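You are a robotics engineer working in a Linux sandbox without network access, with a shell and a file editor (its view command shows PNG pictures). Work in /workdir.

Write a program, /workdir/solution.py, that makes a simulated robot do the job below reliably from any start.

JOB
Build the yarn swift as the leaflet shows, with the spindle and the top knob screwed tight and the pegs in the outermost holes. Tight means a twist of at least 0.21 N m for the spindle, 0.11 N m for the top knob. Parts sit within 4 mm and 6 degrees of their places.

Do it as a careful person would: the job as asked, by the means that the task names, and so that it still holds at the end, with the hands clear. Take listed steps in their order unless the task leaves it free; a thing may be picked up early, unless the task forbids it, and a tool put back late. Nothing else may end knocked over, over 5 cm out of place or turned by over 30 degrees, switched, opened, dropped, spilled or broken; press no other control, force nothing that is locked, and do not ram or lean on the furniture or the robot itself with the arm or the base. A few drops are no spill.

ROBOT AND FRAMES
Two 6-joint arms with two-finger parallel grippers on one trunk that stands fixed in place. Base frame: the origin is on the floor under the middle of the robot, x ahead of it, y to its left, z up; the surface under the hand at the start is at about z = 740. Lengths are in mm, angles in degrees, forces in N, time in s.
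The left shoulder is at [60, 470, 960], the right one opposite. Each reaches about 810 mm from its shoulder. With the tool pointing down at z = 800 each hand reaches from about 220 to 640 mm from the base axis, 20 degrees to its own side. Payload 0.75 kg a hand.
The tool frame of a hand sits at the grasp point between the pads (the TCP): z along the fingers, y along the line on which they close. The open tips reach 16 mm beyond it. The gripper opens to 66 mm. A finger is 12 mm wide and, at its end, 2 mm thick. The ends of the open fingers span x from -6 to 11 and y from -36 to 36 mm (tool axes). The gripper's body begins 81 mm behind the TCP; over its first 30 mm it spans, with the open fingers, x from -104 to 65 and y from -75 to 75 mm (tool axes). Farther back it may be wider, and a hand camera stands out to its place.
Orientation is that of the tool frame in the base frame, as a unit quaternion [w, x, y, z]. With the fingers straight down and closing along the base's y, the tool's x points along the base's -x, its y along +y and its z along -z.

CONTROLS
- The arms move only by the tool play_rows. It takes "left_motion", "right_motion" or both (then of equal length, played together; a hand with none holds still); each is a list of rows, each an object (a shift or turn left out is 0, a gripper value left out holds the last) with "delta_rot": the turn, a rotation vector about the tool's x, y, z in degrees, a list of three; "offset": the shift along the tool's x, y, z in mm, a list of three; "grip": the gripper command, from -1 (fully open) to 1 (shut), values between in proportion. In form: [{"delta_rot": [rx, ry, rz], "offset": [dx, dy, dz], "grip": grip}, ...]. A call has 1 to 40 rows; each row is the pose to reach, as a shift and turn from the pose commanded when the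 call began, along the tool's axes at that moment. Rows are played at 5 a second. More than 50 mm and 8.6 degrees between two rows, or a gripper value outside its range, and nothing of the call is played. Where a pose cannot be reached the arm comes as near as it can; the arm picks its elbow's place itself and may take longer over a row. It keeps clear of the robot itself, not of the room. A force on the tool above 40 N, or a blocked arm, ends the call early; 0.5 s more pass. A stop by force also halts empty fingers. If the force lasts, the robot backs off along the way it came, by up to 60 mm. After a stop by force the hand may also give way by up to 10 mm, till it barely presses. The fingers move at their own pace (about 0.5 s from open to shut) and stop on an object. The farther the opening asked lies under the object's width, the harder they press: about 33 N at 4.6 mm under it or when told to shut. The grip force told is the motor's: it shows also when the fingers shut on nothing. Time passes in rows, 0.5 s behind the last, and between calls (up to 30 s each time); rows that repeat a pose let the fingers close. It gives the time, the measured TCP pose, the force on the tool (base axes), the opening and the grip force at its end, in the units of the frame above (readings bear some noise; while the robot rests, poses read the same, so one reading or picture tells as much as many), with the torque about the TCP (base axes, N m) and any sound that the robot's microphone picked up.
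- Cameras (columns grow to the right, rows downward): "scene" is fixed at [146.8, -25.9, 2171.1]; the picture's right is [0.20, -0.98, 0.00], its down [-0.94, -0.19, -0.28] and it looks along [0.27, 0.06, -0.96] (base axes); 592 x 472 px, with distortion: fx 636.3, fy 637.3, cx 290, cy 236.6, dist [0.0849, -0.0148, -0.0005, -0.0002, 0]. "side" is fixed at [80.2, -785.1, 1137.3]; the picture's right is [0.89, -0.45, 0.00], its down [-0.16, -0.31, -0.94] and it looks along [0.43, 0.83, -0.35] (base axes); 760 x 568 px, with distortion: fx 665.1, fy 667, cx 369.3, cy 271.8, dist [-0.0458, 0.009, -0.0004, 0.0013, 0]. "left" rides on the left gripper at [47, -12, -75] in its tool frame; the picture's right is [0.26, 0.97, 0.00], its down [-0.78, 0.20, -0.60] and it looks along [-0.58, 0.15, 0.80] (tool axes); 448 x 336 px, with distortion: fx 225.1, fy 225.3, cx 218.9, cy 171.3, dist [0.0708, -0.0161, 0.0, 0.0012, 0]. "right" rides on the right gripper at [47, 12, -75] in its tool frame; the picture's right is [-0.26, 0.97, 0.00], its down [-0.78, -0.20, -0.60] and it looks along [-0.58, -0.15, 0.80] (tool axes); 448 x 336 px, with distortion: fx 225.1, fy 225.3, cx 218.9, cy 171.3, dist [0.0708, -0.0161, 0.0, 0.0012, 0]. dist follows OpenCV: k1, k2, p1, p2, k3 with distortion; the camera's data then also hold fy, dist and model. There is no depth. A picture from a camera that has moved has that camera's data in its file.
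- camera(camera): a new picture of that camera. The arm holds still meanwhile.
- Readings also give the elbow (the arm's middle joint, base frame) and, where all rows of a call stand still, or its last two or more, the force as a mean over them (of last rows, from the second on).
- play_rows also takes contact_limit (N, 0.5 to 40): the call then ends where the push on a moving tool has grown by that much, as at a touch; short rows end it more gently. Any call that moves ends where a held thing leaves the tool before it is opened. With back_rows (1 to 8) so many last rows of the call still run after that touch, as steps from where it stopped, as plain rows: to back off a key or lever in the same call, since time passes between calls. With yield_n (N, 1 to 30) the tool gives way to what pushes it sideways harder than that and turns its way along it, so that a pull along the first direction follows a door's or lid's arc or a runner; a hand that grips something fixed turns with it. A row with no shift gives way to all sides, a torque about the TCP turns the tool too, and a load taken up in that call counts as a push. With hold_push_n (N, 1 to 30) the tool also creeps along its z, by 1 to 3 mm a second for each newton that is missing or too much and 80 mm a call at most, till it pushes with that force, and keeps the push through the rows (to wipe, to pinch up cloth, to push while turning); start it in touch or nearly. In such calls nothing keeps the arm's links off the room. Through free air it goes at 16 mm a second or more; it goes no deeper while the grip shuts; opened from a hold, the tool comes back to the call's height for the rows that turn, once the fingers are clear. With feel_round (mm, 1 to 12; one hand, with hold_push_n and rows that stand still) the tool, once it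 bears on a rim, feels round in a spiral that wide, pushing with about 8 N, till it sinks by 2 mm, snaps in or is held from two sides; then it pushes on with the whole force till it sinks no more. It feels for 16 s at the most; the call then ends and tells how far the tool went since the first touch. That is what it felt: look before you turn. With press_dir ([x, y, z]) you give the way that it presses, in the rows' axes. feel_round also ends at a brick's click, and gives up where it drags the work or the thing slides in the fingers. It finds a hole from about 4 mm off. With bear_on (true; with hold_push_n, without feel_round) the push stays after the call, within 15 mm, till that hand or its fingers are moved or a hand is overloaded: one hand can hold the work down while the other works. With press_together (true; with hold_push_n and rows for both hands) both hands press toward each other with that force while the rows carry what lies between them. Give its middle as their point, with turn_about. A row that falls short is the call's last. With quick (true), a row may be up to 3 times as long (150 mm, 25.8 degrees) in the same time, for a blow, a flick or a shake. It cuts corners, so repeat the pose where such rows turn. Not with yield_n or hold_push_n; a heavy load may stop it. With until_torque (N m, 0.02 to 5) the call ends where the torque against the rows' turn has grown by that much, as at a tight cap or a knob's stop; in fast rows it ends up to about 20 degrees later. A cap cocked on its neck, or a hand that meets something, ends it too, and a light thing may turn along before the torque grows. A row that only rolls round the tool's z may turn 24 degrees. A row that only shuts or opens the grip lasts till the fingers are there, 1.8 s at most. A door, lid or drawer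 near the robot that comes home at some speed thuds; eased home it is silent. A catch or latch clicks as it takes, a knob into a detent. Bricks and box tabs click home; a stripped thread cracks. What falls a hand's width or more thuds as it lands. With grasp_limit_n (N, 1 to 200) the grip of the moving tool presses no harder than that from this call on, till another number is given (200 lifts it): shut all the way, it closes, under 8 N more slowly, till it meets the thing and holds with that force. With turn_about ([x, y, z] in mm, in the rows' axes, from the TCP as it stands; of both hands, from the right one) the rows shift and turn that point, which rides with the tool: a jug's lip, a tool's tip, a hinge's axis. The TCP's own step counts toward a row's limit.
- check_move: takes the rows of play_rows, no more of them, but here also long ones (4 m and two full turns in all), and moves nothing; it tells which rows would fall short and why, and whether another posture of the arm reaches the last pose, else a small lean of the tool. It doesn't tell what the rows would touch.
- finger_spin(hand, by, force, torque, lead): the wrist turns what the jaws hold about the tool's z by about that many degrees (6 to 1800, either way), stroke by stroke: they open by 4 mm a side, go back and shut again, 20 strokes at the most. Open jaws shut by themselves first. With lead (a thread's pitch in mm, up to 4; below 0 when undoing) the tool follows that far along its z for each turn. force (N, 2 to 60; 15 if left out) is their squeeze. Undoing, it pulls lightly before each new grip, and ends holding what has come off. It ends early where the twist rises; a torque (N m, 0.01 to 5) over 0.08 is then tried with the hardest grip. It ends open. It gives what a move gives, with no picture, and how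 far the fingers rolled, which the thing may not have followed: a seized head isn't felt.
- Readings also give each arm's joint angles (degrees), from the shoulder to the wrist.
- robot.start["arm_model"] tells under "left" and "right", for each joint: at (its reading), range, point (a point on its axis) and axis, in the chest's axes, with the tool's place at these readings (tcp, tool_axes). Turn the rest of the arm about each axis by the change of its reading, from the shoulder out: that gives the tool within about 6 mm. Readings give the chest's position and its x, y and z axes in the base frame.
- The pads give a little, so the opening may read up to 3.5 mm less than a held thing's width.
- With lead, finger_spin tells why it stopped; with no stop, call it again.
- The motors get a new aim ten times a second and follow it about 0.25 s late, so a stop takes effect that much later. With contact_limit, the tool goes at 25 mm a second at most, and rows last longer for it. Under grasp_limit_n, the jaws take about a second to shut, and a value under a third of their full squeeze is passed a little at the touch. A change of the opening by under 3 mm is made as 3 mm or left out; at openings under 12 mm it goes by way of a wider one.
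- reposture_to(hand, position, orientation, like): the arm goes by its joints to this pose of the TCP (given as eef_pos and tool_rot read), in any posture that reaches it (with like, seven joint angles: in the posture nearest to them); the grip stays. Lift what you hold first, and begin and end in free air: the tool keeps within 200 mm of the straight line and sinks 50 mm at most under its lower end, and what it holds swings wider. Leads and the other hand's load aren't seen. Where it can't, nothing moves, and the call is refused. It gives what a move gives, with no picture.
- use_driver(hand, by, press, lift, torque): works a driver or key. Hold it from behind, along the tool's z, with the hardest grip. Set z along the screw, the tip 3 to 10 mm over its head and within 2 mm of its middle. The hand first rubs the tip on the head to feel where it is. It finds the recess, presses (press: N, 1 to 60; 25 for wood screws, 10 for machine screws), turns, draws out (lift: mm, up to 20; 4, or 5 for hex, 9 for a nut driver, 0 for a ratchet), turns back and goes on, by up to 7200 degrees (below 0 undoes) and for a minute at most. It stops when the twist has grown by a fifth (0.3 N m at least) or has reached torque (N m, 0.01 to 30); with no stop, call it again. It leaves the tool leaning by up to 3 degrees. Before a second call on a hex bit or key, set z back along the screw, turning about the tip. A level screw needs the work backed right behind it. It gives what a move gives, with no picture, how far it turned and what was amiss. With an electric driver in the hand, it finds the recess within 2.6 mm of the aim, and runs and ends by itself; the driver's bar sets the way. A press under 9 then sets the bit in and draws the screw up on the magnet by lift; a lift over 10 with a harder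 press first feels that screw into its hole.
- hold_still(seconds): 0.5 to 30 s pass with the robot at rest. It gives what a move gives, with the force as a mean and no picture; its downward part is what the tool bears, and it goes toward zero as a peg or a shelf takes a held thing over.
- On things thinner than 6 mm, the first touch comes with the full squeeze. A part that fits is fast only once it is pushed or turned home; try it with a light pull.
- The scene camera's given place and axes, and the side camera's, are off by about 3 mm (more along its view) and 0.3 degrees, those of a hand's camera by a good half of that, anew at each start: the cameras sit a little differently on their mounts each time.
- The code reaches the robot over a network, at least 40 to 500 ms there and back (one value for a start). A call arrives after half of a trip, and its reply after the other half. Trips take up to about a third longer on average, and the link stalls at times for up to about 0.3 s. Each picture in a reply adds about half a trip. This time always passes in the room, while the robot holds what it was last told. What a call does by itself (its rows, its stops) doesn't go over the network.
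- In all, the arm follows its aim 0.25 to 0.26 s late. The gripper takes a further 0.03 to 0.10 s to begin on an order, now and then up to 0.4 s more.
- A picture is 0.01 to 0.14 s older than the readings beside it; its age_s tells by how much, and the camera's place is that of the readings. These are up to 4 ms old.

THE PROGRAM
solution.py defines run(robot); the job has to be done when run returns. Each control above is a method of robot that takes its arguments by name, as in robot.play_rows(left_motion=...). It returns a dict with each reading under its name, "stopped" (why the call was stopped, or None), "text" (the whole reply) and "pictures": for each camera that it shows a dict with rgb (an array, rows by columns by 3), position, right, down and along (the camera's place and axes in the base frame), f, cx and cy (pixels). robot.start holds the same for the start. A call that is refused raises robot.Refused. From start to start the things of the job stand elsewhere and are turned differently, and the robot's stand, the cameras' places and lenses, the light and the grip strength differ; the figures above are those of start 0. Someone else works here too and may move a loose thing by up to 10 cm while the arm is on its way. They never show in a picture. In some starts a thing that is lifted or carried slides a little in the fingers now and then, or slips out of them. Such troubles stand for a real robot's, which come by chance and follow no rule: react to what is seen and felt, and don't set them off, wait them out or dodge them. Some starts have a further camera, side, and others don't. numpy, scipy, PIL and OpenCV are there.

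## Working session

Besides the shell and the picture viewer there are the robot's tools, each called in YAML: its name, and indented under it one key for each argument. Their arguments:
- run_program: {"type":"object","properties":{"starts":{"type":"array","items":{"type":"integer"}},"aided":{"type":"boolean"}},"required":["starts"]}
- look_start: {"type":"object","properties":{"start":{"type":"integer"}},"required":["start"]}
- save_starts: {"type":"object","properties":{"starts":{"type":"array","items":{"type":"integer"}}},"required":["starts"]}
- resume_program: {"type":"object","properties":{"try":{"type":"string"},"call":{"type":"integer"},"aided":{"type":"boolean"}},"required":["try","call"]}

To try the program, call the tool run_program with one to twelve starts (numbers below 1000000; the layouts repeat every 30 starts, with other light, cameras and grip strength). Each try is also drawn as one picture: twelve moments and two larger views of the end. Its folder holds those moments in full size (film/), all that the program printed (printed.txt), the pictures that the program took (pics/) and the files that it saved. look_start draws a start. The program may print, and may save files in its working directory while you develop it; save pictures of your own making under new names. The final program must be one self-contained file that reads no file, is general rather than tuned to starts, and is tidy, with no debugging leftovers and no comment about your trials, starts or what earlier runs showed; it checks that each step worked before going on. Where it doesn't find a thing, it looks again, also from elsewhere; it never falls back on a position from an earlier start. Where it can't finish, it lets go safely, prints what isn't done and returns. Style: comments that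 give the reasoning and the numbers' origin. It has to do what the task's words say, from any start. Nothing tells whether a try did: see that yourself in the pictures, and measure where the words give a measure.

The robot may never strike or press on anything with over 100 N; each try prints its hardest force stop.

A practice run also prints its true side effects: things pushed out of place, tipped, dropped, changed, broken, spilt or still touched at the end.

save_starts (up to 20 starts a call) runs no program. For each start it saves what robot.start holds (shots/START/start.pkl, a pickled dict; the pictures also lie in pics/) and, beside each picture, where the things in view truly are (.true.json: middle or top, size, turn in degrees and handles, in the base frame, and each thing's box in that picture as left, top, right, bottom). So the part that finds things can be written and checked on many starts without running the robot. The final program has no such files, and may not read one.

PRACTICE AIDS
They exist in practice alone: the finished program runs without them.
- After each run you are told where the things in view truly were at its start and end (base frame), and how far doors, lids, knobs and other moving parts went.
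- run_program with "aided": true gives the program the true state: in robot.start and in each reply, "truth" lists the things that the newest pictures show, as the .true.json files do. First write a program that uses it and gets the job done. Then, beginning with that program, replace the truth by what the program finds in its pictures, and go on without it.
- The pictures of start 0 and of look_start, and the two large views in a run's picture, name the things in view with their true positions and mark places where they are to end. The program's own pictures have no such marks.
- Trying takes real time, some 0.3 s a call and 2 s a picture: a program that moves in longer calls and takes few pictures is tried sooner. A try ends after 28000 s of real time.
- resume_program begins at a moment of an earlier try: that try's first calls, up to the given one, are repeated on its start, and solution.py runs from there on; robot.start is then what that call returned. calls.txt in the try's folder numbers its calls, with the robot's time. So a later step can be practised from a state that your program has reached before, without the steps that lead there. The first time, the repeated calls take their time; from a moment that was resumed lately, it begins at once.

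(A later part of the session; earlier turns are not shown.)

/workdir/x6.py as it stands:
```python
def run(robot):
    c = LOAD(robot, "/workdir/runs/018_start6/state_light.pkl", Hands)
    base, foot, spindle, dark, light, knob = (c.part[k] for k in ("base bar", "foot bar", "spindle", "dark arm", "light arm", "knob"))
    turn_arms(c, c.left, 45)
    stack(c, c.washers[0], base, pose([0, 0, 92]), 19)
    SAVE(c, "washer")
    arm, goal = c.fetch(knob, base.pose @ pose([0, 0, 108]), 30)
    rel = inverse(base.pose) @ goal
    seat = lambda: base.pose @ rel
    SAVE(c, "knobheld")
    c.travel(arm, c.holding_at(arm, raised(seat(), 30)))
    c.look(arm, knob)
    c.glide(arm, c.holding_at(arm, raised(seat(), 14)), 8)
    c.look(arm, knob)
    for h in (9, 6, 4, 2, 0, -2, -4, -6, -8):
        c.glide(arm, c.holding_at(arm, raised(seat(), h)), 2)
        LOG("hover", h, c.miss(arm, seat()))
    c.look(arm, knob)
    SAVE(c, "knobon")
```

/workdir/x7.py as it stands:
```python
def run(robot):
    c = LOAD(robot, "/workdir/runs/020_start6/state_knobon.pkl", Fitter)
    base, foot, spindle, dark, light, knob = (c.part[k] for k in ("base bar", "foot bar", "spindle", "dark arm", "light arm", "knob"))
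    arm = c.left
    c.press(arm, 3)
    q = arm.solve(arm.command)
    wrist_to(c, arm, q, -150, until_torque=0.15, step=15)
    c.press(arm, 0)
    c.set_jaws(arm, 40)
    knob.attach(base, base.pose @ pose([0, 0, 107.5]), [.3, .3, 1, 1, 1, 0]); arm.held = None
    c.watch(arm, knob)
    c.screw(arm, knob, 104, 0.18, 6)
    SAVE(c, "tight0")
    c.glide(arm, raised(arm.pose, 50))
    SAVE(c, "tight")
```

```bash
cd /workdir && ls && wc -l src/*.py xlib.py x6.py x7.py dev_log.py && cat src/a_geometry.py src/b_vision.py
```

```text
ba.pkl
ba.py
build.py
dev_log.py
devtools.py
fingfit.py
fitter.py
geo.py
kfit.py
kin.py
lib.py
lib0.py
mont.py
off
old_g_hands.py
pics
pnp.py
pnp0.pkl
replay.py
runs
shapes.py
shots
solution.py
src
start0
t1.py
t10.py
t11.py
t12.py
t13.py
t2.py
t3.py
t4.py
t5.py
t6.py
t7.py
t8.py
t9.py
tr.py
tw.py
v
x1.py
x2.py
x3.py
x4.py
x5.py
x6.py
x7.py
xlib.py
  206 src/a_geometry.py
  288 src/b_vision.py
  143 src/c_world.py
  188 src/d_arm.py
  161 src/e_cell.py
  169 src/f_survey.py
  133 src/g_grips.py
  145 src/h_hands.py
   85 src/i_fits.py
  135 xlib.py
   19 x6.py
   15 x7.py
   92 dev_log.py
 1779 total
import functools
import itertools
import math

import cv2
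import numpy as np
from scipy.spatial import ConvexHull
from scipy.spatial.transform import Rotation

# Lengths are in mm, angles in degrees, poses are 4 x 4 matrices in the base frame.

# ---------------------------------------------------------------- geometry

UP = np.array([0.0, 0.0, 1.0])


def rot(vector):
    return cv2.Rodrigues(np.radians(np.asarray(vector, float)))[0]


def rotvec(matrix):
    return np.degrees(Rotation.from_matrix(matrix).as_rotvec())


def pose(place=(0, 0, 0), axes=np.eye(3)):
    result = np.eye(4)
    result[:3, :3], result[:3, 3] = axes, place
    return result


def spin(angle):
    return pose(axes=rot([0, 0, angle]))


def inverse(T):
    return pose(-T[:3, :3].T @ T[:3, 3], T[:3, :3].T)


def apply(T, points):
    return np.asarray(points, float) @ T[:3, :3].T + T[:3, 3]


def raised(T, height):
    return pose(UP * height) @ T


def nudge(T, step, about):
    """T shifted by step[:3] and turned by the rotation vector step[3:] about a point."""
    turn = rot(step[3:])
    return pose(about + step[:3] - turn @ about, turn) @ T


def unit(v):
    return v / np.linalg.norm(v, axis=-1, keepdims=True)


def norm(v):
    return float(np.linalg.norm(v))


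def first(option):
    return option[0]


def apart(A, B):
    return norm(A[:3, 3] - B[:3, 3]), norm(rotvec(A[:3, :3].T @ B[:3, :3]))


def between(A, B, share):
    return pose(A[:3, 3] + share * (B[:3, 3] - A[:3, 3]), A[:3, :3] @ rot(share * rotvec(A[:3, :3].T @ B[:3, :3])))


def heading(v):
    return math.degrees(math.atan2(v[1], v[0]))


def bearing(angle):
    return rot([0, 0, angle])[:, 0]


def wrap(angle, period=360):
    return (angle + period / 2) % period - period / 2


def tilt(T):
    return math.degrees(math.acos(np.clip(T[2, 2], -1, 1)))


TABLE, DARK, LIGHT, WHITE, BLACK, BLUE, BRASS, STEEL, HOLE, ROBOT = range(10)


class Solid:
    """A convex body of one material. One that is not `traced` only hides and obstructs."""

    def __init__(self, corners, material, traced=True):
        corners = np.array(corners, float)
        self.corners = corners[ConvexHull(corners).vertices]
        self.material, self.traced = material, traced
        hull = ConvexHull(self.corners)
        planes, face = np.unique(np.round(hull.equations, 5) + 0.0, axis=0, return_inverse=True)
        face = face.ravel()
        self.normals, self.offsets = planes[:, :3], planes[:, 3]
        # Each edge: its two corners and the two faces that meet in it.
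        self.edges = np.array([(tri[k - 1], tri[k - 2], face[i], face[near[k]])
                               for i, (tri, near) in enumerate(zip(hull.simplices, hull.neighbors))
                               for k in range(3) if face[i] < face[near[k]]])
        self.mid = (self.corners.min(0) + self.corners.max(0)) / 2
        self.radius = np.linalg.norm(self.corners - self.mid, axis=1).max()


def box(xs, ys, zs, material, traced=True):
    return Solid(list(itertools.product(xs, ys, zs)), material, traced)


def lathe(profile, material, x=0, traced=True):
    """A turned body about z, from (diameter, height) pairs."""
    angles = np.arange(24) * np.pi / 12
    return Solid([(x + d / 2 * math.cos(a), d / 2 * math.sin(a), z) for d, z in profile for a in angles],
                 material, traced)


def cylinder(diameter, z0, z1, material, x=0, traced=True):
    return lathe([(diameter, z0), (diameter, z1)], material, x, traced)


def hole(diameter, z, x=0):
    return cylinder(diameter, z - 0.02, z + 0.02, HOLE, x)


def lap_bar(length, width, height, material, notch_up, peg_holes=()):
    """A bar with a half-lap notch, 1.6 mm wider than the bar, and a 9 mm hole in its middle."""
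    ys, notch = (-width / 2, width / 2), width / 2 + 0.8
    zs = (0, height / 2) if notch_up else (height / 2, height)
    return ([box((-length / 2, -notch), ys, (0, height), material),
             box((notch, length / 2), ys, (0, height), material),
             box((-notch, notch), ys, zs, material), hole(9, zs[1])]
            + [hole(12.5, height, side * x) for x in peg_holes for side in (-1, 1)])


# The kit, measured in close hand-camera pictures. A part's origin is the middle of its underside.
PEG_HOLES = (115, 148, 181)
SHAPES = {
    "base bar": lap_bar(250, 44, 24, DARK, True),
    "foot bar": lap_bar(250, 44, 24, LIGHT, False),
    "dark arm": lap_bar(400, 34, 18, DARK, True, PEG_HOLES),
    "light arm": lap_bar(400, 34, 18, LIGHT, False, PEG_HOLES),
    "spindle": [lathe([(5.5, 0), (7.7, 3), (7.7, 18.6)], STEEL), cylinder(29.8, 18.6, 40.6, BRASS),
                lathe([(7.7, 40.6), (7.7, 103), (5, 106)], STEEL)],
    "spacer": [cylinder(26, 0, 20, BLACK)],
    "washer": [cylinder(32, 0, 8, WHITE), hole(9, 8)],
    "knob": [cylinder(16, 0, 12, BRASS), cylinder(29.5, 12, 24, BLACK)],
    "peg": [cylinder(12, 0, 96, LIGHT), lathe([(12, 96), (19, 103.5), (19, 115), (14, 118)], LIGHT)],
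    "peg block": [box((-95, 95), (-28, 28), (0, 30), BLUE)],
    "spindle block": [box((-35, 35), (-35, 35), (0, 28), BLUE), hole(10, 28)],
}
BARS = ("base bar", "foot bar", "dark arm", "light arm")
BLOCK_PEGS = (-72, -24, 24, 72)      # where the pegs stand along their block, 8 mm above the table
TABLE_Z = 740.0
# The section (x, z) of a leaflet on its stand, with 12 mm to spare; it leans back from its lower edge.
LEAFLET = ((-12, 0), (205, 0), (205, 277), (182, 277))


def finger_shape(side):
    """One finger, its pad in the plane y = 0, as triangulated in the hand camera's pictures."""
    blade = ([(x, side * y, 16) for x in (-1.4, 8.3) for y in (0, 2.2)]
             + [(x, side * y, -42) for x in (-20, 20.3) for y in (5.2, 26)])
    knuckle = [(22 + 9.2 * math.cos(a), side * y, -55 + 9.2 * math.sin(a))
               for a in np.radians(np.arange(0, 360, 45)) for y in (5.5, 23)]
    root = [(x, side * y, z) for x, z in ((-21, -42), (20, -42), (-28, -81), (20, -81)) for y in (5.5, 26)]
    return [Solid(blade, ROBOT), Solid(knuckle, ROBOT, False), Solid(root, ROBOT, False)]


FINGERS = {side: finger_shape(side) for side in (-1, 1)}
# The gripper's body within the spans that its data give: the finger rails, the mount on the -x side,
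# the hand camera on the +x side and the wrist.
HAND_BODY = [box((-38, 38), (-75, 75), (-125, -81), ROBOT, False),
             box((-104, -30), (-30, 30), (-160, -90), ROBOT, False),
             box((30, 65), (-26, 26), (-115, -70), ROBOT, False),
             box((-45, 45), (-45, 45), (-235, -120), ROBOT, False)]
ARM_LINK = box((-35, 35), (-35, 35), (-30, 335), ROBOT, False)
# The robot's deck overhangs the table's near edge; each shoulder stands on a turret.
DECK = [box((-350, 181), (-610, 610), (780, 835), ROBOT, False)] + [
    box((-15, 135), (y - 75, y + 75), (835, 990), ROBOT, False) for y in (-470, 470)]


class Bodies:
    """Posed solids, for clearance checks."""

    def __init__(self, items):
        items = [(s, T) for s, T in items if s.material != HOLE]
        self.corners = [apply(T, s.corners) for s, T in items]
        self.normals = [s.normals @ T[:3, :3].T for s, T in items]
        self.offsets = [s.offsets - n @ T[:3, 3] for (s, T), n in zip(items, self.normals)]
        self.low = np.array([c.min(0) for c in self.corners]).reshape(-1, 3)
        self.high = np.array([c.max(0) for c in self.corners]).reshape(-1, 3)

    def gap(self, other, limit):
        """A lower bound, by separating faces, of the distance between two sets; `limit` at the most."""
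        apart = np.maximum(self.low[:, None] - other.high, other.low - self.high[:, None]).max(2)
        for i, j in zip(*np.nonzero(apart < limit)):
            limit = min(limit, max(apart[i, j],
                                   (other.corners[j] @ self.normals[i].T + self.offsets[i]).min(0).max(),
                                   (self.corners[i] @ other.normals[j].T + other.offsets[j]).min(0).max()))
        return limit


# ---------------------------------------------------------------- pictures

# Each material's colour over the table's colour in the same picture (which cancels light and colour cast),
# the range that shade and highlight scale it by, and its scatter as a share of its brightness.
PALETTE = [(TABLE, (1.0, 1.0, 1.0), 0.3, 1.5, 0.035),
           (DARK, (0.92, 0.48, 0.34), 0.3, 1.4, 0.06),
           (DARK, (1.15, 0.72, 0.64), 0.8, 1.25, 0.04),       # with a sheen
           (LIGHT, (1.9, 1.45, 1.3), 0.45, 1.35, 0.04),
           (WHITE, (2.05, 1.75, 2.0), 0.5, 1.3, 0.03),
           (BLACK, (0.3, 0.27, 0.28), 0.0, 2.1, 0.04),
           (BLUE, (0.42, 0.56, 1.3), 0.25, 1.5, 0.08),
           (BRASS, (1.25, 0.75, 0.28), 0.3, 1.9, 0.07)]
RIVALS = {LIGHT: [TABLE, DARK]}        # sheen on dark wood looks like light wood in shade
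STRAY = 0.002                          # the likelihood of a colour that fits no material
TABLE_GREEN = np.array([118.0, 142.0, 118.0])


def is_green(colours):
    red, green, blue = np.moveaxis(colours.astype(np.float32), -1, 0)
    return (green > 1.06 * red) & (green > 1.02 * blue) & (green > 60) & (blue > 0.65 * green)


def table_colour(rgb):
    """The colour of the well-lit part of the green table."""
    colours = cv2.blur(rgb, (5, 5))[::3, ::3]
    colours = colours[is_green(colours)]
    if len(colours) < 100:
        return TABLE_GREEN
    return np.median(colours[colours[:, 1] >= np.percentile(colours[:, 1], 40)], 0)


def classify(rgb):
    """For each material, how likely it is to give each pixel's colour."""
    table, colour = table_colour(rgb), cv2.GaussianBlur(rgb.astype(np.float32), (0, 0), 0.6)
    likely = np.zeros((ROBOT + 1,) + rgb.shape[:2], np.float32)
    for material, ratio, dimmest, brightest, scatter in PALETTE:
        typical = (table * ratio).astype(np.float32)
        # Where red is burnt out, the blue channel still tells the shade.
        shade = np.where(colour[..., 0] > 248, colour[..., 2] / typical[2], colour @ typical / (typical @ typical))
        shade = np.clip(shade, dimmest, brightest)
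        miss = colour - np.minimum(shade[..., None] * typical, 255)
        spread = 2.5 + scatter * shade * norm(typical)
        likely[material] += (1 + (miss * miss).sum(-1) / spread ** 2 / 4) ** -3 / (20 * scatter) ** 2
    likely[ROBOT] = likely[BLACK]
    # Steel mirrors its surroundings: it is whatever has no colour of its own.
    likely[STEEL] = likely[WHITE] + likely[BLACK] + STRAY
    return likely


def sample(image, pixels):
    pixels = pixels.astype(np.float32)
    return cv2.remap(image, pixels[..., 0], pixels[..., 1], cv2.INTER_LINEAR, borderMode=cv2.BORDER_REPLICATE)


def camera_pose(picture):
    u, _, v = np.linalg.svd(np.array([picture["right"], picture["down"], picture["along"]], float).T)
    return pose(picture["position"], u @ v)


class View:
    """A picture, its lens, and the frame of the camera that took it."""

    def __init__(self, picture, camera):
        self.camera, self.rgb = camera, np.ascontiguousarray(picture["rgb"])
        self.focal = np.array([picture["f"], picture.get("fy", picture["f"])])
        self.centre = np.array([picture["cx"], picture["cy"]])
        self.dist = np.array(picture.get("dist", np.zeros(5)), float)
        self.size = np.array(self.rgb.shape[1::-1])
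        self.colour = self.rgb.astype(np.float32)
        self.grey, self.likely = self.colour.mean(2), classify(self.rgb)

    def chance(self, materials, rivals):
        """For each pixel, the chance that it shows one of the materials rather than a rival or something stray."""
        own = self.likely[list(materials)].sum(0)
        return own / (own + self.likely[list(rivals)].sum(0) + STRAY)

    def pixel(self, points):
        """Pixels of points given in the camera's frame."""
        x, y = np.moveaxis(points[..., :2] / np.maximum(points[..., 2:], 1e-3), -1, 0)
        k1, k2, p1, p2, k3 = self.dist
        r2 = np.minimum(x * x + y * y, 2.2)        # the lens polynomial holds only inside the picture
        gain = 1 + r2 * (k1 + r2 * (k2 + r2 * k3))
        return np.stack([x * gain + 2 * p1 * x * y + p2 * (r2 + 2 * x * x),
                         y * gain + 2 * p2 * x * y + p1 * (r2 + 2 * y * y)], -1) * self.focal + self.centre

    def project(self, points):
        return self.pixel(apply(inverse(self.camera.pose), points))

    def shows(self, pixels):
        return ((pixels > 3) & (pixels < self.size - 4)).all(-1)

    def mask(self, items):
        """The pixels that posed solids cover."""
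        image, to_camera = np.zeros(self.rgb.shape[:2], np.uint8), inverse(self.camera.pose)
        share = np.linspace(0, 1, 12)[:, None, None]
        for solid, T in items:
            corners = apply(to_camera @ T, solid.corners)
            points = (corners[solid.edges[:, 0]] * share + corners[solid.edges[:, 1]] * (1 - share)).reshape(-1, 3)
            points = points[points[:, 2] > 5]
            if len(points) > 2:
                cv2.fillConvexPoly(image, cv2.convexHull(np.round(self.pixel(points)).astype(np.int32)), 1)
        return image


def first_hits(items, rays):
    """For rays from the camera, the index of the first solid that each meets, or -1."""
    depth, hit, directions = np.full(len(rays), np.inf), np.full(len(rays), -1), unit(rays)
    for i, (solid, T) in enumerate(items):
        mid = apply(T, solid.mid)
        near = mid @ mid - solid.radius ** 2
        k = np.nonzero(directions @ mid > math.sqrt(near))[0] if near > 0 else np.arange(len(rays))
        if len(k):
            normals = solid.normals @ T[:3, :3].T
            slope = rays[k] @ normals.T
            reach = (normals @ T[:3, 3] - solid.offsets) / np.where(np.abs(slope) < 1e-12, 1e-12, slope)
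            enter = np.where(slope <= -1e-12, reach, 0).max(1)
            met = (enter < np.where(slope > -1e-12, reach, np.inf).min(1)) & (enter < depth[k])
            depth[k[met]], hit[k[met]] = enter[met], i
    return hit


class Outline:
    """Points 4 px apart on the visible edges at which a thing meets another material or its top meets its side."""

    def __init__(self, view, things, screens):
        camera = view.camera.pose
        to_camera = inverse(camera)
        items = [(s, to_camera @ T) for thing in things for s, T in thing.items()]
        owners = np.array([i for i, thing in enumerate(things) for _ in thing.solids])
        pieces = []
        for i, (solid, T) in enumerate(items):
            if solid.traced:
                faces = solid.edges[:, 2:]
                facing = (solid.normals @ inverse(T)[:3, 3] + solid.offsets > 0)[faces]
                rise = (solid.normals @ (camera @ T)[2, :3])[faces]
                top, sharp = (rise > 0.7) & facing, (solid.normals[faces].prod(1).sum(1) < 0.5)
                crease = facing.all(1) & top.any(1) & sharp & (solid.material not in (HOLE, ROBOT, STEEL))
                k = crease | (facing[:, 0] != facing[:, 1])
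                corners = apply(T, solid.corners)
                # A point on the inner side of each edge: the solid's middle, or for a crease that of its top.
                top_normal = solid.normals[faces[np.arange(len(faces)), top.argmax(1)]]
                mid = solid.corners.mean(0) - crease[:, None] * top_normal * (
                    (solid.corners.mean(0) - solid.corners[solid.edges[:, 0]]) * top_normal).sum(1)[:, None]
                pieces.append((corners[solid.edges[k, 0]], corners[solid.edges[k, 1]], np.full(k.sum(), i),
                               apply(T, mid[k]), crease[k], ~top.any(1)[k], rise[k].min(1) < -0.7))
        items += [(s, to_camera @ T) for s, T in screens]
        pieces = list(map(np.concatenate, zip(*pieces)))
        ahead = np.maximum(pieces[0][:, 2], pieces[1][:, 2]) > 16
        a, b, source, mid, crease, flank, bottom = (piece[ahead] for piece in pieces)
        for end, other in ((a, b), (b, a)):            # cut the edges off 15 mm before the lens
            k = end[:, 2] < 15
            end[k] += (other[k] - end[k]) * ((15 - end[k, 2]) / (other[k, 2] - end[k, 2]))[:, None]
        length = np.linalg.norm(a[:, :2] / a[:, 2:] - b[:, :2] / b[:, 2:], axis=1) * view.focal[0] / 4
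        count = np.where(length > 0.08, np.ceil(length), 0).astype(int)
        edge = np.repeat(np.arange(len(count)), count)
        along = (np.arange(len(edge)) - np.repeat(np.cumsum(count) - count, count) + 0.5) / count[edge]
        along = along * a[edge, 2] / (along * a[edge, 2] + (1 - along) * b[edge, 2])
        points = a[edge] + (b[edge] - a[edge]) * along[:, None]
        k = view.shows(view.pixel(points))
        points, edge = points[k], edge[k]
        # Rays just inside and outside the edge tell whether it can be seen, and against what.
        outward = unit(np.cross(a[edge], b[edge]))
        outward *= -np.sign((outward * mid[edge]).sum(1))[:, None] * points[:, 2:] / view.focal[0]
        rays = np.vstack([points + px * outward for px in (-0.7, 1.0, 2.5)])
        hits = first_hits(items, rays / rays[:, 2:]).reshape(3, -1)
        materials = np.array([s.material for s, _ in items] + [TABLE])
        inner, outer = materials[source[edge]], materials[hits[1]]
        k = ((hits[0] == source[edge]) & (outer == materials[hits[2]]) & (outer != ROBOT)
             & np.where(crease[edge], hits[2] == source[edge], inner != outer) & ~((inner == ROBOT) & (outer == BLACK)))
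        points, edge, outward, self.inner, self.outer = points[k], edge[k], outward[k], inner[k], outer[k]
        self.pixels = view.pixel(points)
        normals = unit(view.pixel(points + 0.01 * unit(b[edge] - a[edge])) - self.pixels) @ [[0, -1], [1, 0]]
        self.normals = normals * np.sign((normals * (view.pixel(points + outward) - self.pixels)).sum(1))[:, None]
        gain = np.stack([((view.pixel(points + 0.01 * axis) - self.pixels) * self.normals).sum(1) * 100
                         for axis in np.eye(3)], 1) @ camera[:3, :3].T
        # How far each point moves across its edge, in px, for a twist about the base frame's origin.
        self.lever = np.c_[gain, np.radians(np.cross(apply(camera, points), gain))]
        self.owner, self.flank = owners[source[edge]], flank[edge]
        # Contact shadows blur a thing's lower edges, and light may leave a crease faint: both count less.
        self.share = (length / np.maximum(count, 1) * np.where(bottom, 0.3, np.where(crease, 0.7, 1)))[edge]

    def inside(self, view, pixels):
        """For a row of pixels at each point, the chance that they lie on the edge's inner side."""
        chance = np.zeros(pixels.shape[:2], np.float32)
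        for material, rival, flank in set(zip(self.inner, self.outer, self.flank)):
            k = (self.inner == material) & (self.outer == rival) & (self.flank == flank)
            if material in (HOLE, rival):
                grey = sample(view.grey, pixels[k])
                dim = np.clip((0.87 - grey / (np.percentile(grey, 80, axis=1)[:, None] + 1)) / 0.3, 0, 1)
                chance[k] = dim if material == HOLE else (1 - dim) * sample(view.chance([material], [TABLE]), pixels[k])
            else:
                # A side in shade loses its colour.
                shades = {DARK, BLACK} if flank and rival not in (DARK, BLACK) and material != BLACK else set()
                chance[k] = sample(view.chance({material} | shades, [rival]), pixels[k])
        return chance

    def best_shift(self, view, chosen, reach):
        """The shift in the picture that lays the chosen points best on their edges, and its score."""
        steps = np.arange(-reach, reach + 1, 2.0)
        shifts = np.stack(np.meshgrid(steps, steps), -1).reshape(-1, 2)
        inner, outer = (self.inside(view, (self.pixels + px * self.normals)[:, None] + shifts) for px in (-2.5, 2.5))
        score = (self.share * chosen * (self.inner != HOLE)) @ (inner * (1 - outer))
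        score /= 1 + 0.3 * (shifts ** 2).sum(1) / reach ** 2
        return shifts[score.argmax()], score.max()

    def measure(self, view, reach):
        """How far outward, within `reach` px, the picture has each edge, and how clear it is (0 to 1)."""
        steps = np.arange(-reach - 3, reach + 3.01, 0.5)
        pixels = self.pixels[:, None] + self.normals[:, None] * steps[None, :, None]
        along = 0.8 * (self.normals @ [[0, -1], [1, 0]])[:, None]
        colour = (sample(view.colour, pixels + along) + sample(view.colour, pixels - along)) / 2
        chance, n, rows = self.inside(view, pixels), len(steps) - 12, np.arange(len(pixels))
        inner, outer = (sum(chance[:, first + i:first + i + n] for i in range(5)) / 5 for first in (0, 8))
        match, steps = inner * (1 - outer), steps[6:6 + n]
        slope = np.linalg.norm(colour[:, 7:7 + n] - colour[:, 5:5 + n], axis=2)
        best = (match * np.sqrt(slope) / (1 + (steps / reach) ** 2)).argmax(1)
        # The middle of the colour's change, 2 px to either side, places the edge to a fraction of a pixel.
        profile = np.stack([colour[rows, best + i] for i in range(2, 11)], 1)
        change = profile[:, -1] - profile[:, 0]
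        rise = np.maximum((np.diff(profile, axis=1) * change[:, None]).sum(2), 0) ** 2
        offset = steps[best] + rise @ (np.arange(8) * 0.5 - 1.75) / (rise.sum(1) + 1e-9)
        contrast = np.linalg.norm(change, axis=1)
        return offset, np.clip((match[rows, best] - 0.15) / 0.4, 0, 1) * np.clip((contrast - 6) / 20, 0, 1)


class Plan:
    """A picture redrawn as a plan of a part of the table, to search it for shapes."""

    def __init__(self, view, low, high, screens, cell):
        self.view, self.cell = view, cell
        xs, ys = (np.arange(a, b, cell) for a, b in zip(low, high))
        self.cells = np.stack(np.meshgrid(xs, ys, indexing="ij"), -1)
        self.open = 1 - cv2.dilate(view.mask(screens), np.ones((3, 3))).astype(np.float32)

    def layer(self, image, height):
        """The image as it falls on a level plane, and which of its cells are in view."""
        points = np.dstack([self.cells, np.full(self.cells.shape[:2], TABLE_Z + height)])
        pixels = self.view.project(points)
        seen = (sample(self.open, pixels) * self.view.shows(pixels)).astype(np.float32)
        return sample(image, pixels) * seen, seen

    def patches(self, image, least, bridge=1):
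        """Outlines of the patches, of `least` mm^2 or more, where an image is over a half; gaps of `bridge` cells close."""
        mask = (self.layer(image.astype(np.float32), 0)[0] > 0.5).astype(np.uint8)
        mask = cv2.morphologyEx(mask, cv2.MORPH_CLOSE, np.ones((bridge, bridge)))
        mask = cv2.morphologyEx(mask, cv2.MORPH_OPEN, np.ones((bridge + 2, bridge + 2)))
        return [self.cells[line[:, 0, 1], line[:, 0, 0]].astype(np.float32)
                for line in cv2.findContours(mask, cv2.RETR_EXTERNAL, cv2.CHAIN_APPROX_SIMPLE)[0]
                if cv2.contourArea(line) * self.cell ** 2 >= least]

    def search(self, solids, rest, period, count):
        """The best poses, with scores up to 1, for solids that lie on the table in the attitude `rest`."""
        solids = [s for s in solids if s.traced and s.material != HOLE]
        corners = [apply(rest, s.corners) for s in solids]
        extent = max(np.linalg.norm(c[:, :2], axis=1).max() for c in corners)
        half = int((extent + 16) / self.cell) + 2
        height = 0.75 * max(c[:, 2].max() for c in corners)
        materials = {s.material for s in solids}
        layers = {m: self.layer(self.view.chance([m], RIVALS.get(m, [TABLE])), height)[0] for m in materials}
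        table, seen = self.layer(self.view.chance([TABLE], [BLACK]), height)
        best, best_yaw = np.zeros(seen.shape), np.zeros(seen.shape)
        discs = [cv2.getStructuringElement(cv2.MORPH_ELLIPSE, (2 * round(r / self.cell) + 1,) * 2) for r in (5, 14)]

        def means(kernel, *images):
            # Hidden cells count as a weak vote against, so that a half hidden part still scores.
            sums = [cv2.filter2D(image, -1, kernel, borderType=cv2.BORDER_CONSTANT) for image in (seen, *images)]
            return [total / (0.8 * sums[0] + 0.2 * kernel.sum()) for total in sums[1:]]

        # The step in yaw moves the shape's ends by 10 mm.
        for yaw in np.linspace(0, period, int(math.radians(period) * extent / 10) + 1, endpoint=False):
            masks = {m: np.zeros((2 * half + 1,) * 2, np.float32) for m in materials}
            for solid, points in zip(solids, corners):
                cells = apply(spin(yaw), points)[:, 1::-1] / self.cell + half
                cv2.fillConvexPoly(masks[solid.material], cv2.convexHull(np.round(cells * 16).astype(np.int32)), 1, 8, 4)
            near, far = (cv2.dilate(sum(masks.values()), disc) > 0 for disc in discs)
            around, *spilt = means((far & ~near).astype(np.float32), table, *layers.values())
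            contrasts = [np.maximum(means(masks[m], layers[m])[0] - outside, 0) for m, outside in zip(layers, spilt)]
            score = np.prod(contrasts, 0) ** (1 / len(contrasts)) * np.clip(around / 0.4, 0, 1)
            best_yaw[score > best] = yaw
            best = np.maximum(best, score)
        found = []
        for _ in range(count):
            i, j = np.unravel_index(best.argmax(), best.shape)
            found.append((best[i, j], pose([*self.cells[i, j], TABLE_Z]) @ spin(best_yaw[i, j]) @ rest))
            best[np.linalg.norm(self.cells - self.cells[i, j], axis=2) < max(22, extent / 2)] = 0
        return found
```

```bash
cd /workdir && cat src/c_world.py src/d_arm.py
```

```text
# ---------------------------------------------------------------- what is known

class Belief:
    """One Kalman filter over every uncertain pose: parts, cameras and the arms' own errors."""

    def __init__(self):
        self.cov, self.frames = np.zeros((0, 0)), []

    def enter(self, frame, sigma):
        n = len(self.cov)
        self.cov = np.pad(self.cov, (0, len(sigma)))
        frame.belief, frame.slot = self, slice(n, n + len(sigma))
        self.frames.append(frame)
        frame.forget(sigma)

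    def fit(self, view, things, screens, reaches, sought=(), search=0):
        """Lay the things' outlines on the picture's edges and update all frames by what that takes.

        The `sought` things are first looked for up to `search` px away. Each thing learns how much of
        its outline should show (`expected`) and how much of that was found within 1.3 px (`seen`).
        """
        # Blur and shade bias a thing's edges all alike: in this picture it may seem 0.3 px shifted or swollen.
        n, m = len(self.cov), len(self.cov) + 3 * len(things)
        prior = np.eye(m) / 0.3 ** 2
        prior[:n, :n] = np.linalg.inv(self.cov + 1e-8 * np.eye(n))
        total, trusted = np.zeros(m), np.ones(len(things))
        for thing in things:
            thing.seen = thing.expected = 0.0
        for reach in ([None] if search else []) + list(reaches):
            outline = Outline(view, things, screens)
            if not len(outline.owner):
                return
            if reach is None:
                weight = np.array([thing in sought for thing in things])[outline.owner]
                offset = outline.normals @ outline.best_shift(view, weight, search)[0]
            else:
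                offset, weight = outline.measure(view, reach)
            rows, camera = np.zeros((len(offset), m)), view.camera.twists()
            for i in set(outline.owner):
                k = outline.owner == i
                rows[k, :n] = outline.lever[k] @ (things[i].twists() - camera)
                rows[k, n + 3 * i:n + 3 * i + 3] = np.c_[outline.normals[k], outline.inner[k] != HOLE]
            # Neighbouring points err alike, so each counts as if good to 1 px; strays are weighted down.
            weight, step = weight * outline.share, np.zeros(m)
            for scale in (1.0, 0.5, 0.3, 0.2):
                miss = offset - rows @ step
                w = weight * trusted[outline.owner] / (1 + (miss / max(0.6, scale * (reach or 100))) ** 2) ** 2
                information = prior + rows.T @ (rows * w[:, None])
                step = np.linalg.solve(information, rows.T @ (w * offset) - prior @ total)
            total[:n] += step[:n]
            for frame in self.frames:
                frame.correct(step[frame.slot])
            close = weight * (np.abs(offset - rows @ step) < 1.3)
            for i, thing in enumerate(things):
                thing.seen, thing.expected = close[outline.owner == i].sum(), outline.share[outline.owner == i].sum()
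                if reach and reach <= 5 and thing.support < 0.25:
                    trusted[i] = 0         # it is not where it was thought to be and must not pull the rest
        cov = np.linalg.inv(information)[:n, :n]
        self.cov = (cov + cov.T) / 2

    def save(self):
        return self.cov.copy(), [(frame, frame.parent, frame.state.copy(), frame.known) for frame in self.frames]

    def restore(self, saved):
        self.cov = saved[0].copy()
        for frame, parent, state, known in saved[1]:
            frame.parent, frame.state, frame.known = parent, state.copy(), known


class Frame:
    """A pose relative to a parent frame; its errors are shifts and turns along the parent's axes."""
    mid, known = np.zeros(3), False

    def __init__(self, belief, parent, state, sigma):
        self.parent, self.state = parent, state
        belief.enter(self, sigma)

    @property
    def pose(self):
        return self.parent.pose @ self.state if self.parent else self.state

    @property
    def place(self):
        return self.pose[:3, 3]

    @property
    def centre(self):
        return apply(self.pose, self.mid)

    def forget(self, sigma):
        self.belief.cov[self.slot] = self.belief.cov[:, self.slot] = 0
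        self.doubt(sigma)

    def doubt(self, sigma):
        self.belief.cov[self.slot, self.slot] += np.diag(np.square(sigma))

    def attach(self, parent, world_pose, sigma):
        self.parent, self.state = parent, inverse(parent.pose) @ world_pose if parent else world_pose
        self.forget(sigma)

    def correct(self, step):
        self.state = nudge(self.state, step, apply(self.state, self.mid))

    def twists(self):
        """The twist about the base frame's origin that each error in the filter gives this frame."""
        result = self.parent.twists() if self.parent else np.zeros((6, len(self.belief.cov)))
        axes = self.parent.pose[:3, :3].T if self.parent else np.eye(3)
        result[:, self.slot] = np.hstack([shifts(axes), turns(axes, self.centre)])
        return result


def shifts(axes):
    return np.vstack([np.transpose(axes), np.zeros((3, len(axes)))])


def turns(axes, points):
    return np.vstack([np.radians(np.cross(points, axes)).T, np.transpose(axes)])


class Thing(Frame):
    def __init__(self, belief, kind, solids=None):
        super().__init__(belief, None, np.eye(4), np.zeros(6))
        self.kind, self.solids = kind, solids or SHAPES[kind]
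        corners = np.vstack([s.corners for s in self.solids])
        self.mid = (corners.min(0) + corners.max(0)) / 2
        self.reach = np.linalg.norm(corners - self.mid, axis=1).max()
        self.seen = self.expected = 0.0

    @property
    def support(self):
        return self.seen / (self.expected + 1e-9)

    def items(self, at=None):
        T = self.pose if at is None else at
        return [(solid, T) for solid in self.solids]

    def lay(self, world_pose, doubt):
        """It rests on the table, its place good to `doubt` mm; on its side it may also tip a little."""
        tip = 0.02 if abs(world_pose[2, 2]) > 0.9 else 1.5
        self.attach(None, world_pose, [doubt, doubt, 0.05 + tip / 3, tip, tip, min(math.degrees(doubt / self.reach), 10)])
        self.known = True


# ---------------------------------------------------------------- arms

class Trouble(Exception):
    """A step did not come out as planned."""


JOINTS = [0, 1, 3, 4, 5, 6]           # of the seven readings; the third is a dummy
# Narrower than the joints' ranges: room for the lag, and away from the stretched elbow and straight wrist.
JOINT_LOW = np.array([-150, -80, 33, -130, 14, -168])
JOINT_HIGH = np.array([150, 67, 160, 130, 120, 168])
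STIFFNESS = np.array([5, 5, 5, 1, 1, 0.18])       # N m a degree, from force readings against the lag
FULL_OPENING = 66.0
ROW_MM, ROW_DEGREES = 42, 7.6          # a little under the limits between two rows


def read_pose(reply, side):
    w, x, y, z = reply[side + "_tool_rot"]
    return pose(reply[side + "_eef_pos"], Rotation.from_quat([x, y, z, w]).as_matrix())


class Arm(Frame):
    """An arm as its readings and commands have it, and, as a frame, where its tool truly is.

    The two differ by errors that the filter learns from the hand camera: six joint zeros (the tool is
    said to be 2 to 6 degrees off), the shoulder's place and tilt, two link lengths and three joints' sag.
    """
    ERRORS = [1.5, 0.7, 0.7, 3.5, 2.0, 3.5] + [3.0] * 3 + [0.15] * 2 + [1.0] * 2 + [0.1, 0.2, 0.4]

    def __init__(self, belief, start, side):
        super().__init__(belief, None, np.zeros(len(self.ERRORS)), self.ERRORS)
        model = start["arm_model"][side]
        points = np.array(model["point"]) + start["chest position"]
        self.side, self.shoulder, self.sense = side, points[1], round(model["axis"][0][2])
        upper = points[3] - points[1]
        self.lengths = norm(upper), norm(points[5] - points[3]), norm(np.subtract(model["tcp"], model["point"][5]))
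        self.crank = math.degrees(math.atan2(upper @ np.cross(model["axis"][1], UP), upper[2])) - model["at"][1]
        self.read(start)
        self.command = read_pose(start, side)
        # A joint comes to rest short of its command by an offset (sag) and, against its way, by a dead
        # band (friction). These first values, from small steps to and fro, are refined after each move.
        self.lag = np.array([[0, -0.3, 0.1, -0.1, -0.2, 0], [0.28, 0.68, 0.42, 0.17, 0.15, 0.3]]).T
        self.lag_cov = np.tile(np.diag([0.5 ** 2, 0.06 ** 2]), (6, 1, 1))
        # The tool trembles a little about the modelled pose; each picture has its own share of that.
        self.tool = Frame(belief, self, np.eye(4), np.zeros(6))
        self.mount = inverse(self.command) @ camera_pose(start["pictures"][side])
        self.camera = Frame(belief, self.tool, self.mount, [1.7] * 3 + [0.25] * 3)
        self.fingers = {s: Thing(belief, "finger", FINGERS[s]) for s in FINGERS}
        self.held, self.parked, self.pictures = None, False, 1

    def read(self, reply):
        rough = np.array(reply[self.side + "_joint angles"])[JOINTS]
        fine = self.solve(read_pose(reply, self.side))      # the pose is read more finely than the joints
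        self.joints = fine if fine is not None and np.abs(fine - rough).max() < 1 else rough
        self.opening = reply[self.side + "_grip_width"]

    def chain(self, q):
        """The tool's pose, and a point and the axis of each joint."""
        turn = rot(UP * self.sense * q[0])
        upper, fore = turn @ rot([0, q[1] + self.crank, 0]), turn @ rot([0, q[1] + q[2], 0])
        roll = fore @ rot(UP * self.sense * q[3])
        axes = roll @ rot([0, q[4], 0]) @ rot(UP * self.sense * q[5])
        elbow = self.shoulder + upper[:, 2] * self.lengths[0]
        wrist = elbow + fore[:, 2] * self.lengths[1]
        return (pose(wrist + axes[:, 2] * self.lengths[2], axes),
                np.array([self.shoulder, self.shoulder, elbow, wrist, wrist, wrist]),
                np.array([UP * self.sense, turn[:, 1], turn[:, 1], fore[:, 2] * self.sense, roll[:, 1],
                          axes[:, 2] * self.sense]))

    def solve(self, T):
        """The joint angles of `chain` for a pose, elbow up, or None where it is out of reach."""
        upper, fore, hand = self.lengths
        wrist = T[:3, 3] - hand * T[:3, 2] - self.shoulder
        span = norm(wrist)
        if not 50 < span < upper + fore:
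            return None
        slope = math.degrees(math.acos(wrist[2] / span))
        first, second = (math.degrees(math.acos((a * a + span * span - b * b) / (2 * a * span)))
                         for a, b in ((upper, fore), (fore, upper)))
        M = (rot(UP * heading(wrist)) @ rot([0, slope + second, 0])).T @ T[:3, :3]
        return np.array([self.sense * heading(wrist), slope - first - self.crank, first + second + self.crank,
                         self.sense * heading(M[:, 2]), tilt(M), self.sense * heading([-M[2, 0], M[2, 1]])])

    def truth(self, q):
        """The tool's true pose at joint readings q, and the twist that each of the arm's errors gives it."""
        T, points, axes = self.chain(q + self.state[:6])
        hinges = turns(axes, points)
        # Sag goes with the moment (N m) of about 10 N at the hand, which is most of the load.
        moments = (np.cross(T[:3, 3] - 100 * T[:3, 2] - points, -UP / 100) * axes).sum(1)
        basis = np.hstack([hinges, shifts(np.eye(3)), turns(np.eye(3)[:2], self.shoulder),
                           shifts(unit(np.diff(points[1:4], axis=0))), (hinges * moments)[:, [1, 2, 4]]])
        return nudge(T, basis[:, 6:] @ self.state[6:], np.zeros(3)), basis

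    @property
    def pose(self):
        return self.truth(self.joints)[0]

    def twists(self):
        result = np.zeros((6, len(self.belief.cov)))
        result[:, self.slot] = self.truth(self.joints)[1]
        return result

    def correct(self, step):
        self.state = self.state + step

    def reach(self, T, spare=0.0):
        """The joint readings that truly put the tool at T, or None if that is not `spare` degrees within range."""
        aim = T
        for _ in range(2):
            q = self.solve(aim)
            if q is None:
                return None
            aim = aim @ inverse(self.truth(q - self.state[:6])[0]) @ T
        q = self.solve(aim)
        if q is None:
            return None
        q = q - self.state[:6]
        return q if ((q > JOINT_LOW + spare) & (q < JOINT_HIGH - spare)).all() else None

    def pressing(self, q, force):
        """Joint readings past q by as much as makes the soft joints press straight down with a force."""
        T, points, axes = self.chain(q)
        return q + (np.cross(T[:3, 3] - points, -UP * force / 1000) * axes).sum(1) / STIFFNESS

    def lifted(self, q, height):
        """Joint readings like q with the tool as near to `height` as reach allows, and never lower."""
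        T = self.chain(q)[0]
        wrist = T[:3, 3] - self.lengths[2] * T[:3, 2] - self.shoulder
        goal = wrist + UP * max(0, height - T[2, 3])
        longest = max(norm(wrist), sum(self.lengths[:2]) - 25)
        goal[:2] *= min(1, math.sqrt(longest ** 2 - goal[2] ** 2) / norm(goal[:2]))
        return np.clip(self.solve(pose(goal - wrist) @ T), JOINT_LOW, JOINT_HIGH)

    def rows(self, corners, pace):
        """Joint readings from corner to corner at a share of the rows' limits, easing in and out."""
        path = []
        for a, b in zip(corners, corners[1:]):
            poses = [self.chain(a + (b - a) * share)[0] for share in np.linspace(0, 1, 9)]
            mm, degrees = 8 * np.max([apart(A, B) for A, B in zip(poses, poses[1:])], 0)
            count = math.ceil(max(mm / ROW_MM, degrees / ROW_DEGREES) / pace)
            if count:
                speed = np.minimum(np.minimum(np.arange(count + 2), np.arange(count + 2)[::-1]) + 1, 3)
                path += [a + (b - a) * share for share in np.cumsum(speed) / speed.sum()]
        return path or [corners[-1]]

    def load(self):
        return self.held.items(self.held.state) if self.held else []

    def finger_items(self, T, opening):
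        return [(solid, T @ pose([0, side * opening / 2, 0])) for side in FINGERS for solid in FINGERS[side]]

    def hand_items(self, T, opening):
        return self.finger_items(T, opening) + [(solid, T) for solid in HAND_BODY]

    def link_items(self, q):
        _, points, axes = self.chain(q)
        return [(ARM_LINK, pose(a, np.c_[np.cross(axes[1], unit(b - a)), axes[1], unit(b - a)]))
                for a, b in zip(points[1:3], points[2:4])]

    def items(self):
        return self.hand_items(self.pose, self.opening) + self.link_items(self.joints)

    def commands(self, path):
        """Commanded poses for a path of joint readings, with the lag added, and each joint's last way."""
        way, last, poses = np.zeros(6), self.joints, []
        for q in path:
            way, last = np.where(np.abs(q - last) > 0.03, np.sign(q - last), way), q
            poses.append(self.chain(q + self.lag[:, 0] + self.lag[:, 1] * way)[0])
        return poses, way

    def learn_lag(self, way, travel):
        """Refine each joint's lag from a free move; its offset drifts as the posture changes."""
        commanded = self.solve(self.command)
        if commanded is None or np.abs(commanded - self.joints).max() > 6:
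            return self.resync()
        self.lag_cov[:, 0, 0] += 0.05 ** 2 + (0.008 * travel) ** 2
        for i in np.nonzero(way)[0]:
            row = np.array([1, way[i]])
            gain = self.lag_cov[i] @ row / (row @ self.lag_cov[i] @ row + 0.15 ** 2)
            self.lag[i] += gain * (commanded[i] - self.joints[i] - row @ self.lag[i])
            self.lag_cov[i] -= np.outer(gain, row @ self.lag_cov[i])
        self.lag[:, 1] = np.clip(self.lag[:, 1], 0.05, 1.5)

    def resync(self):
        """After a stop, the commanded pose is the measured one."""
        self.command = self.chain(self.joints)[0]
        self.lag_cov[:, 0, 0] += 0.5 ** 2
```

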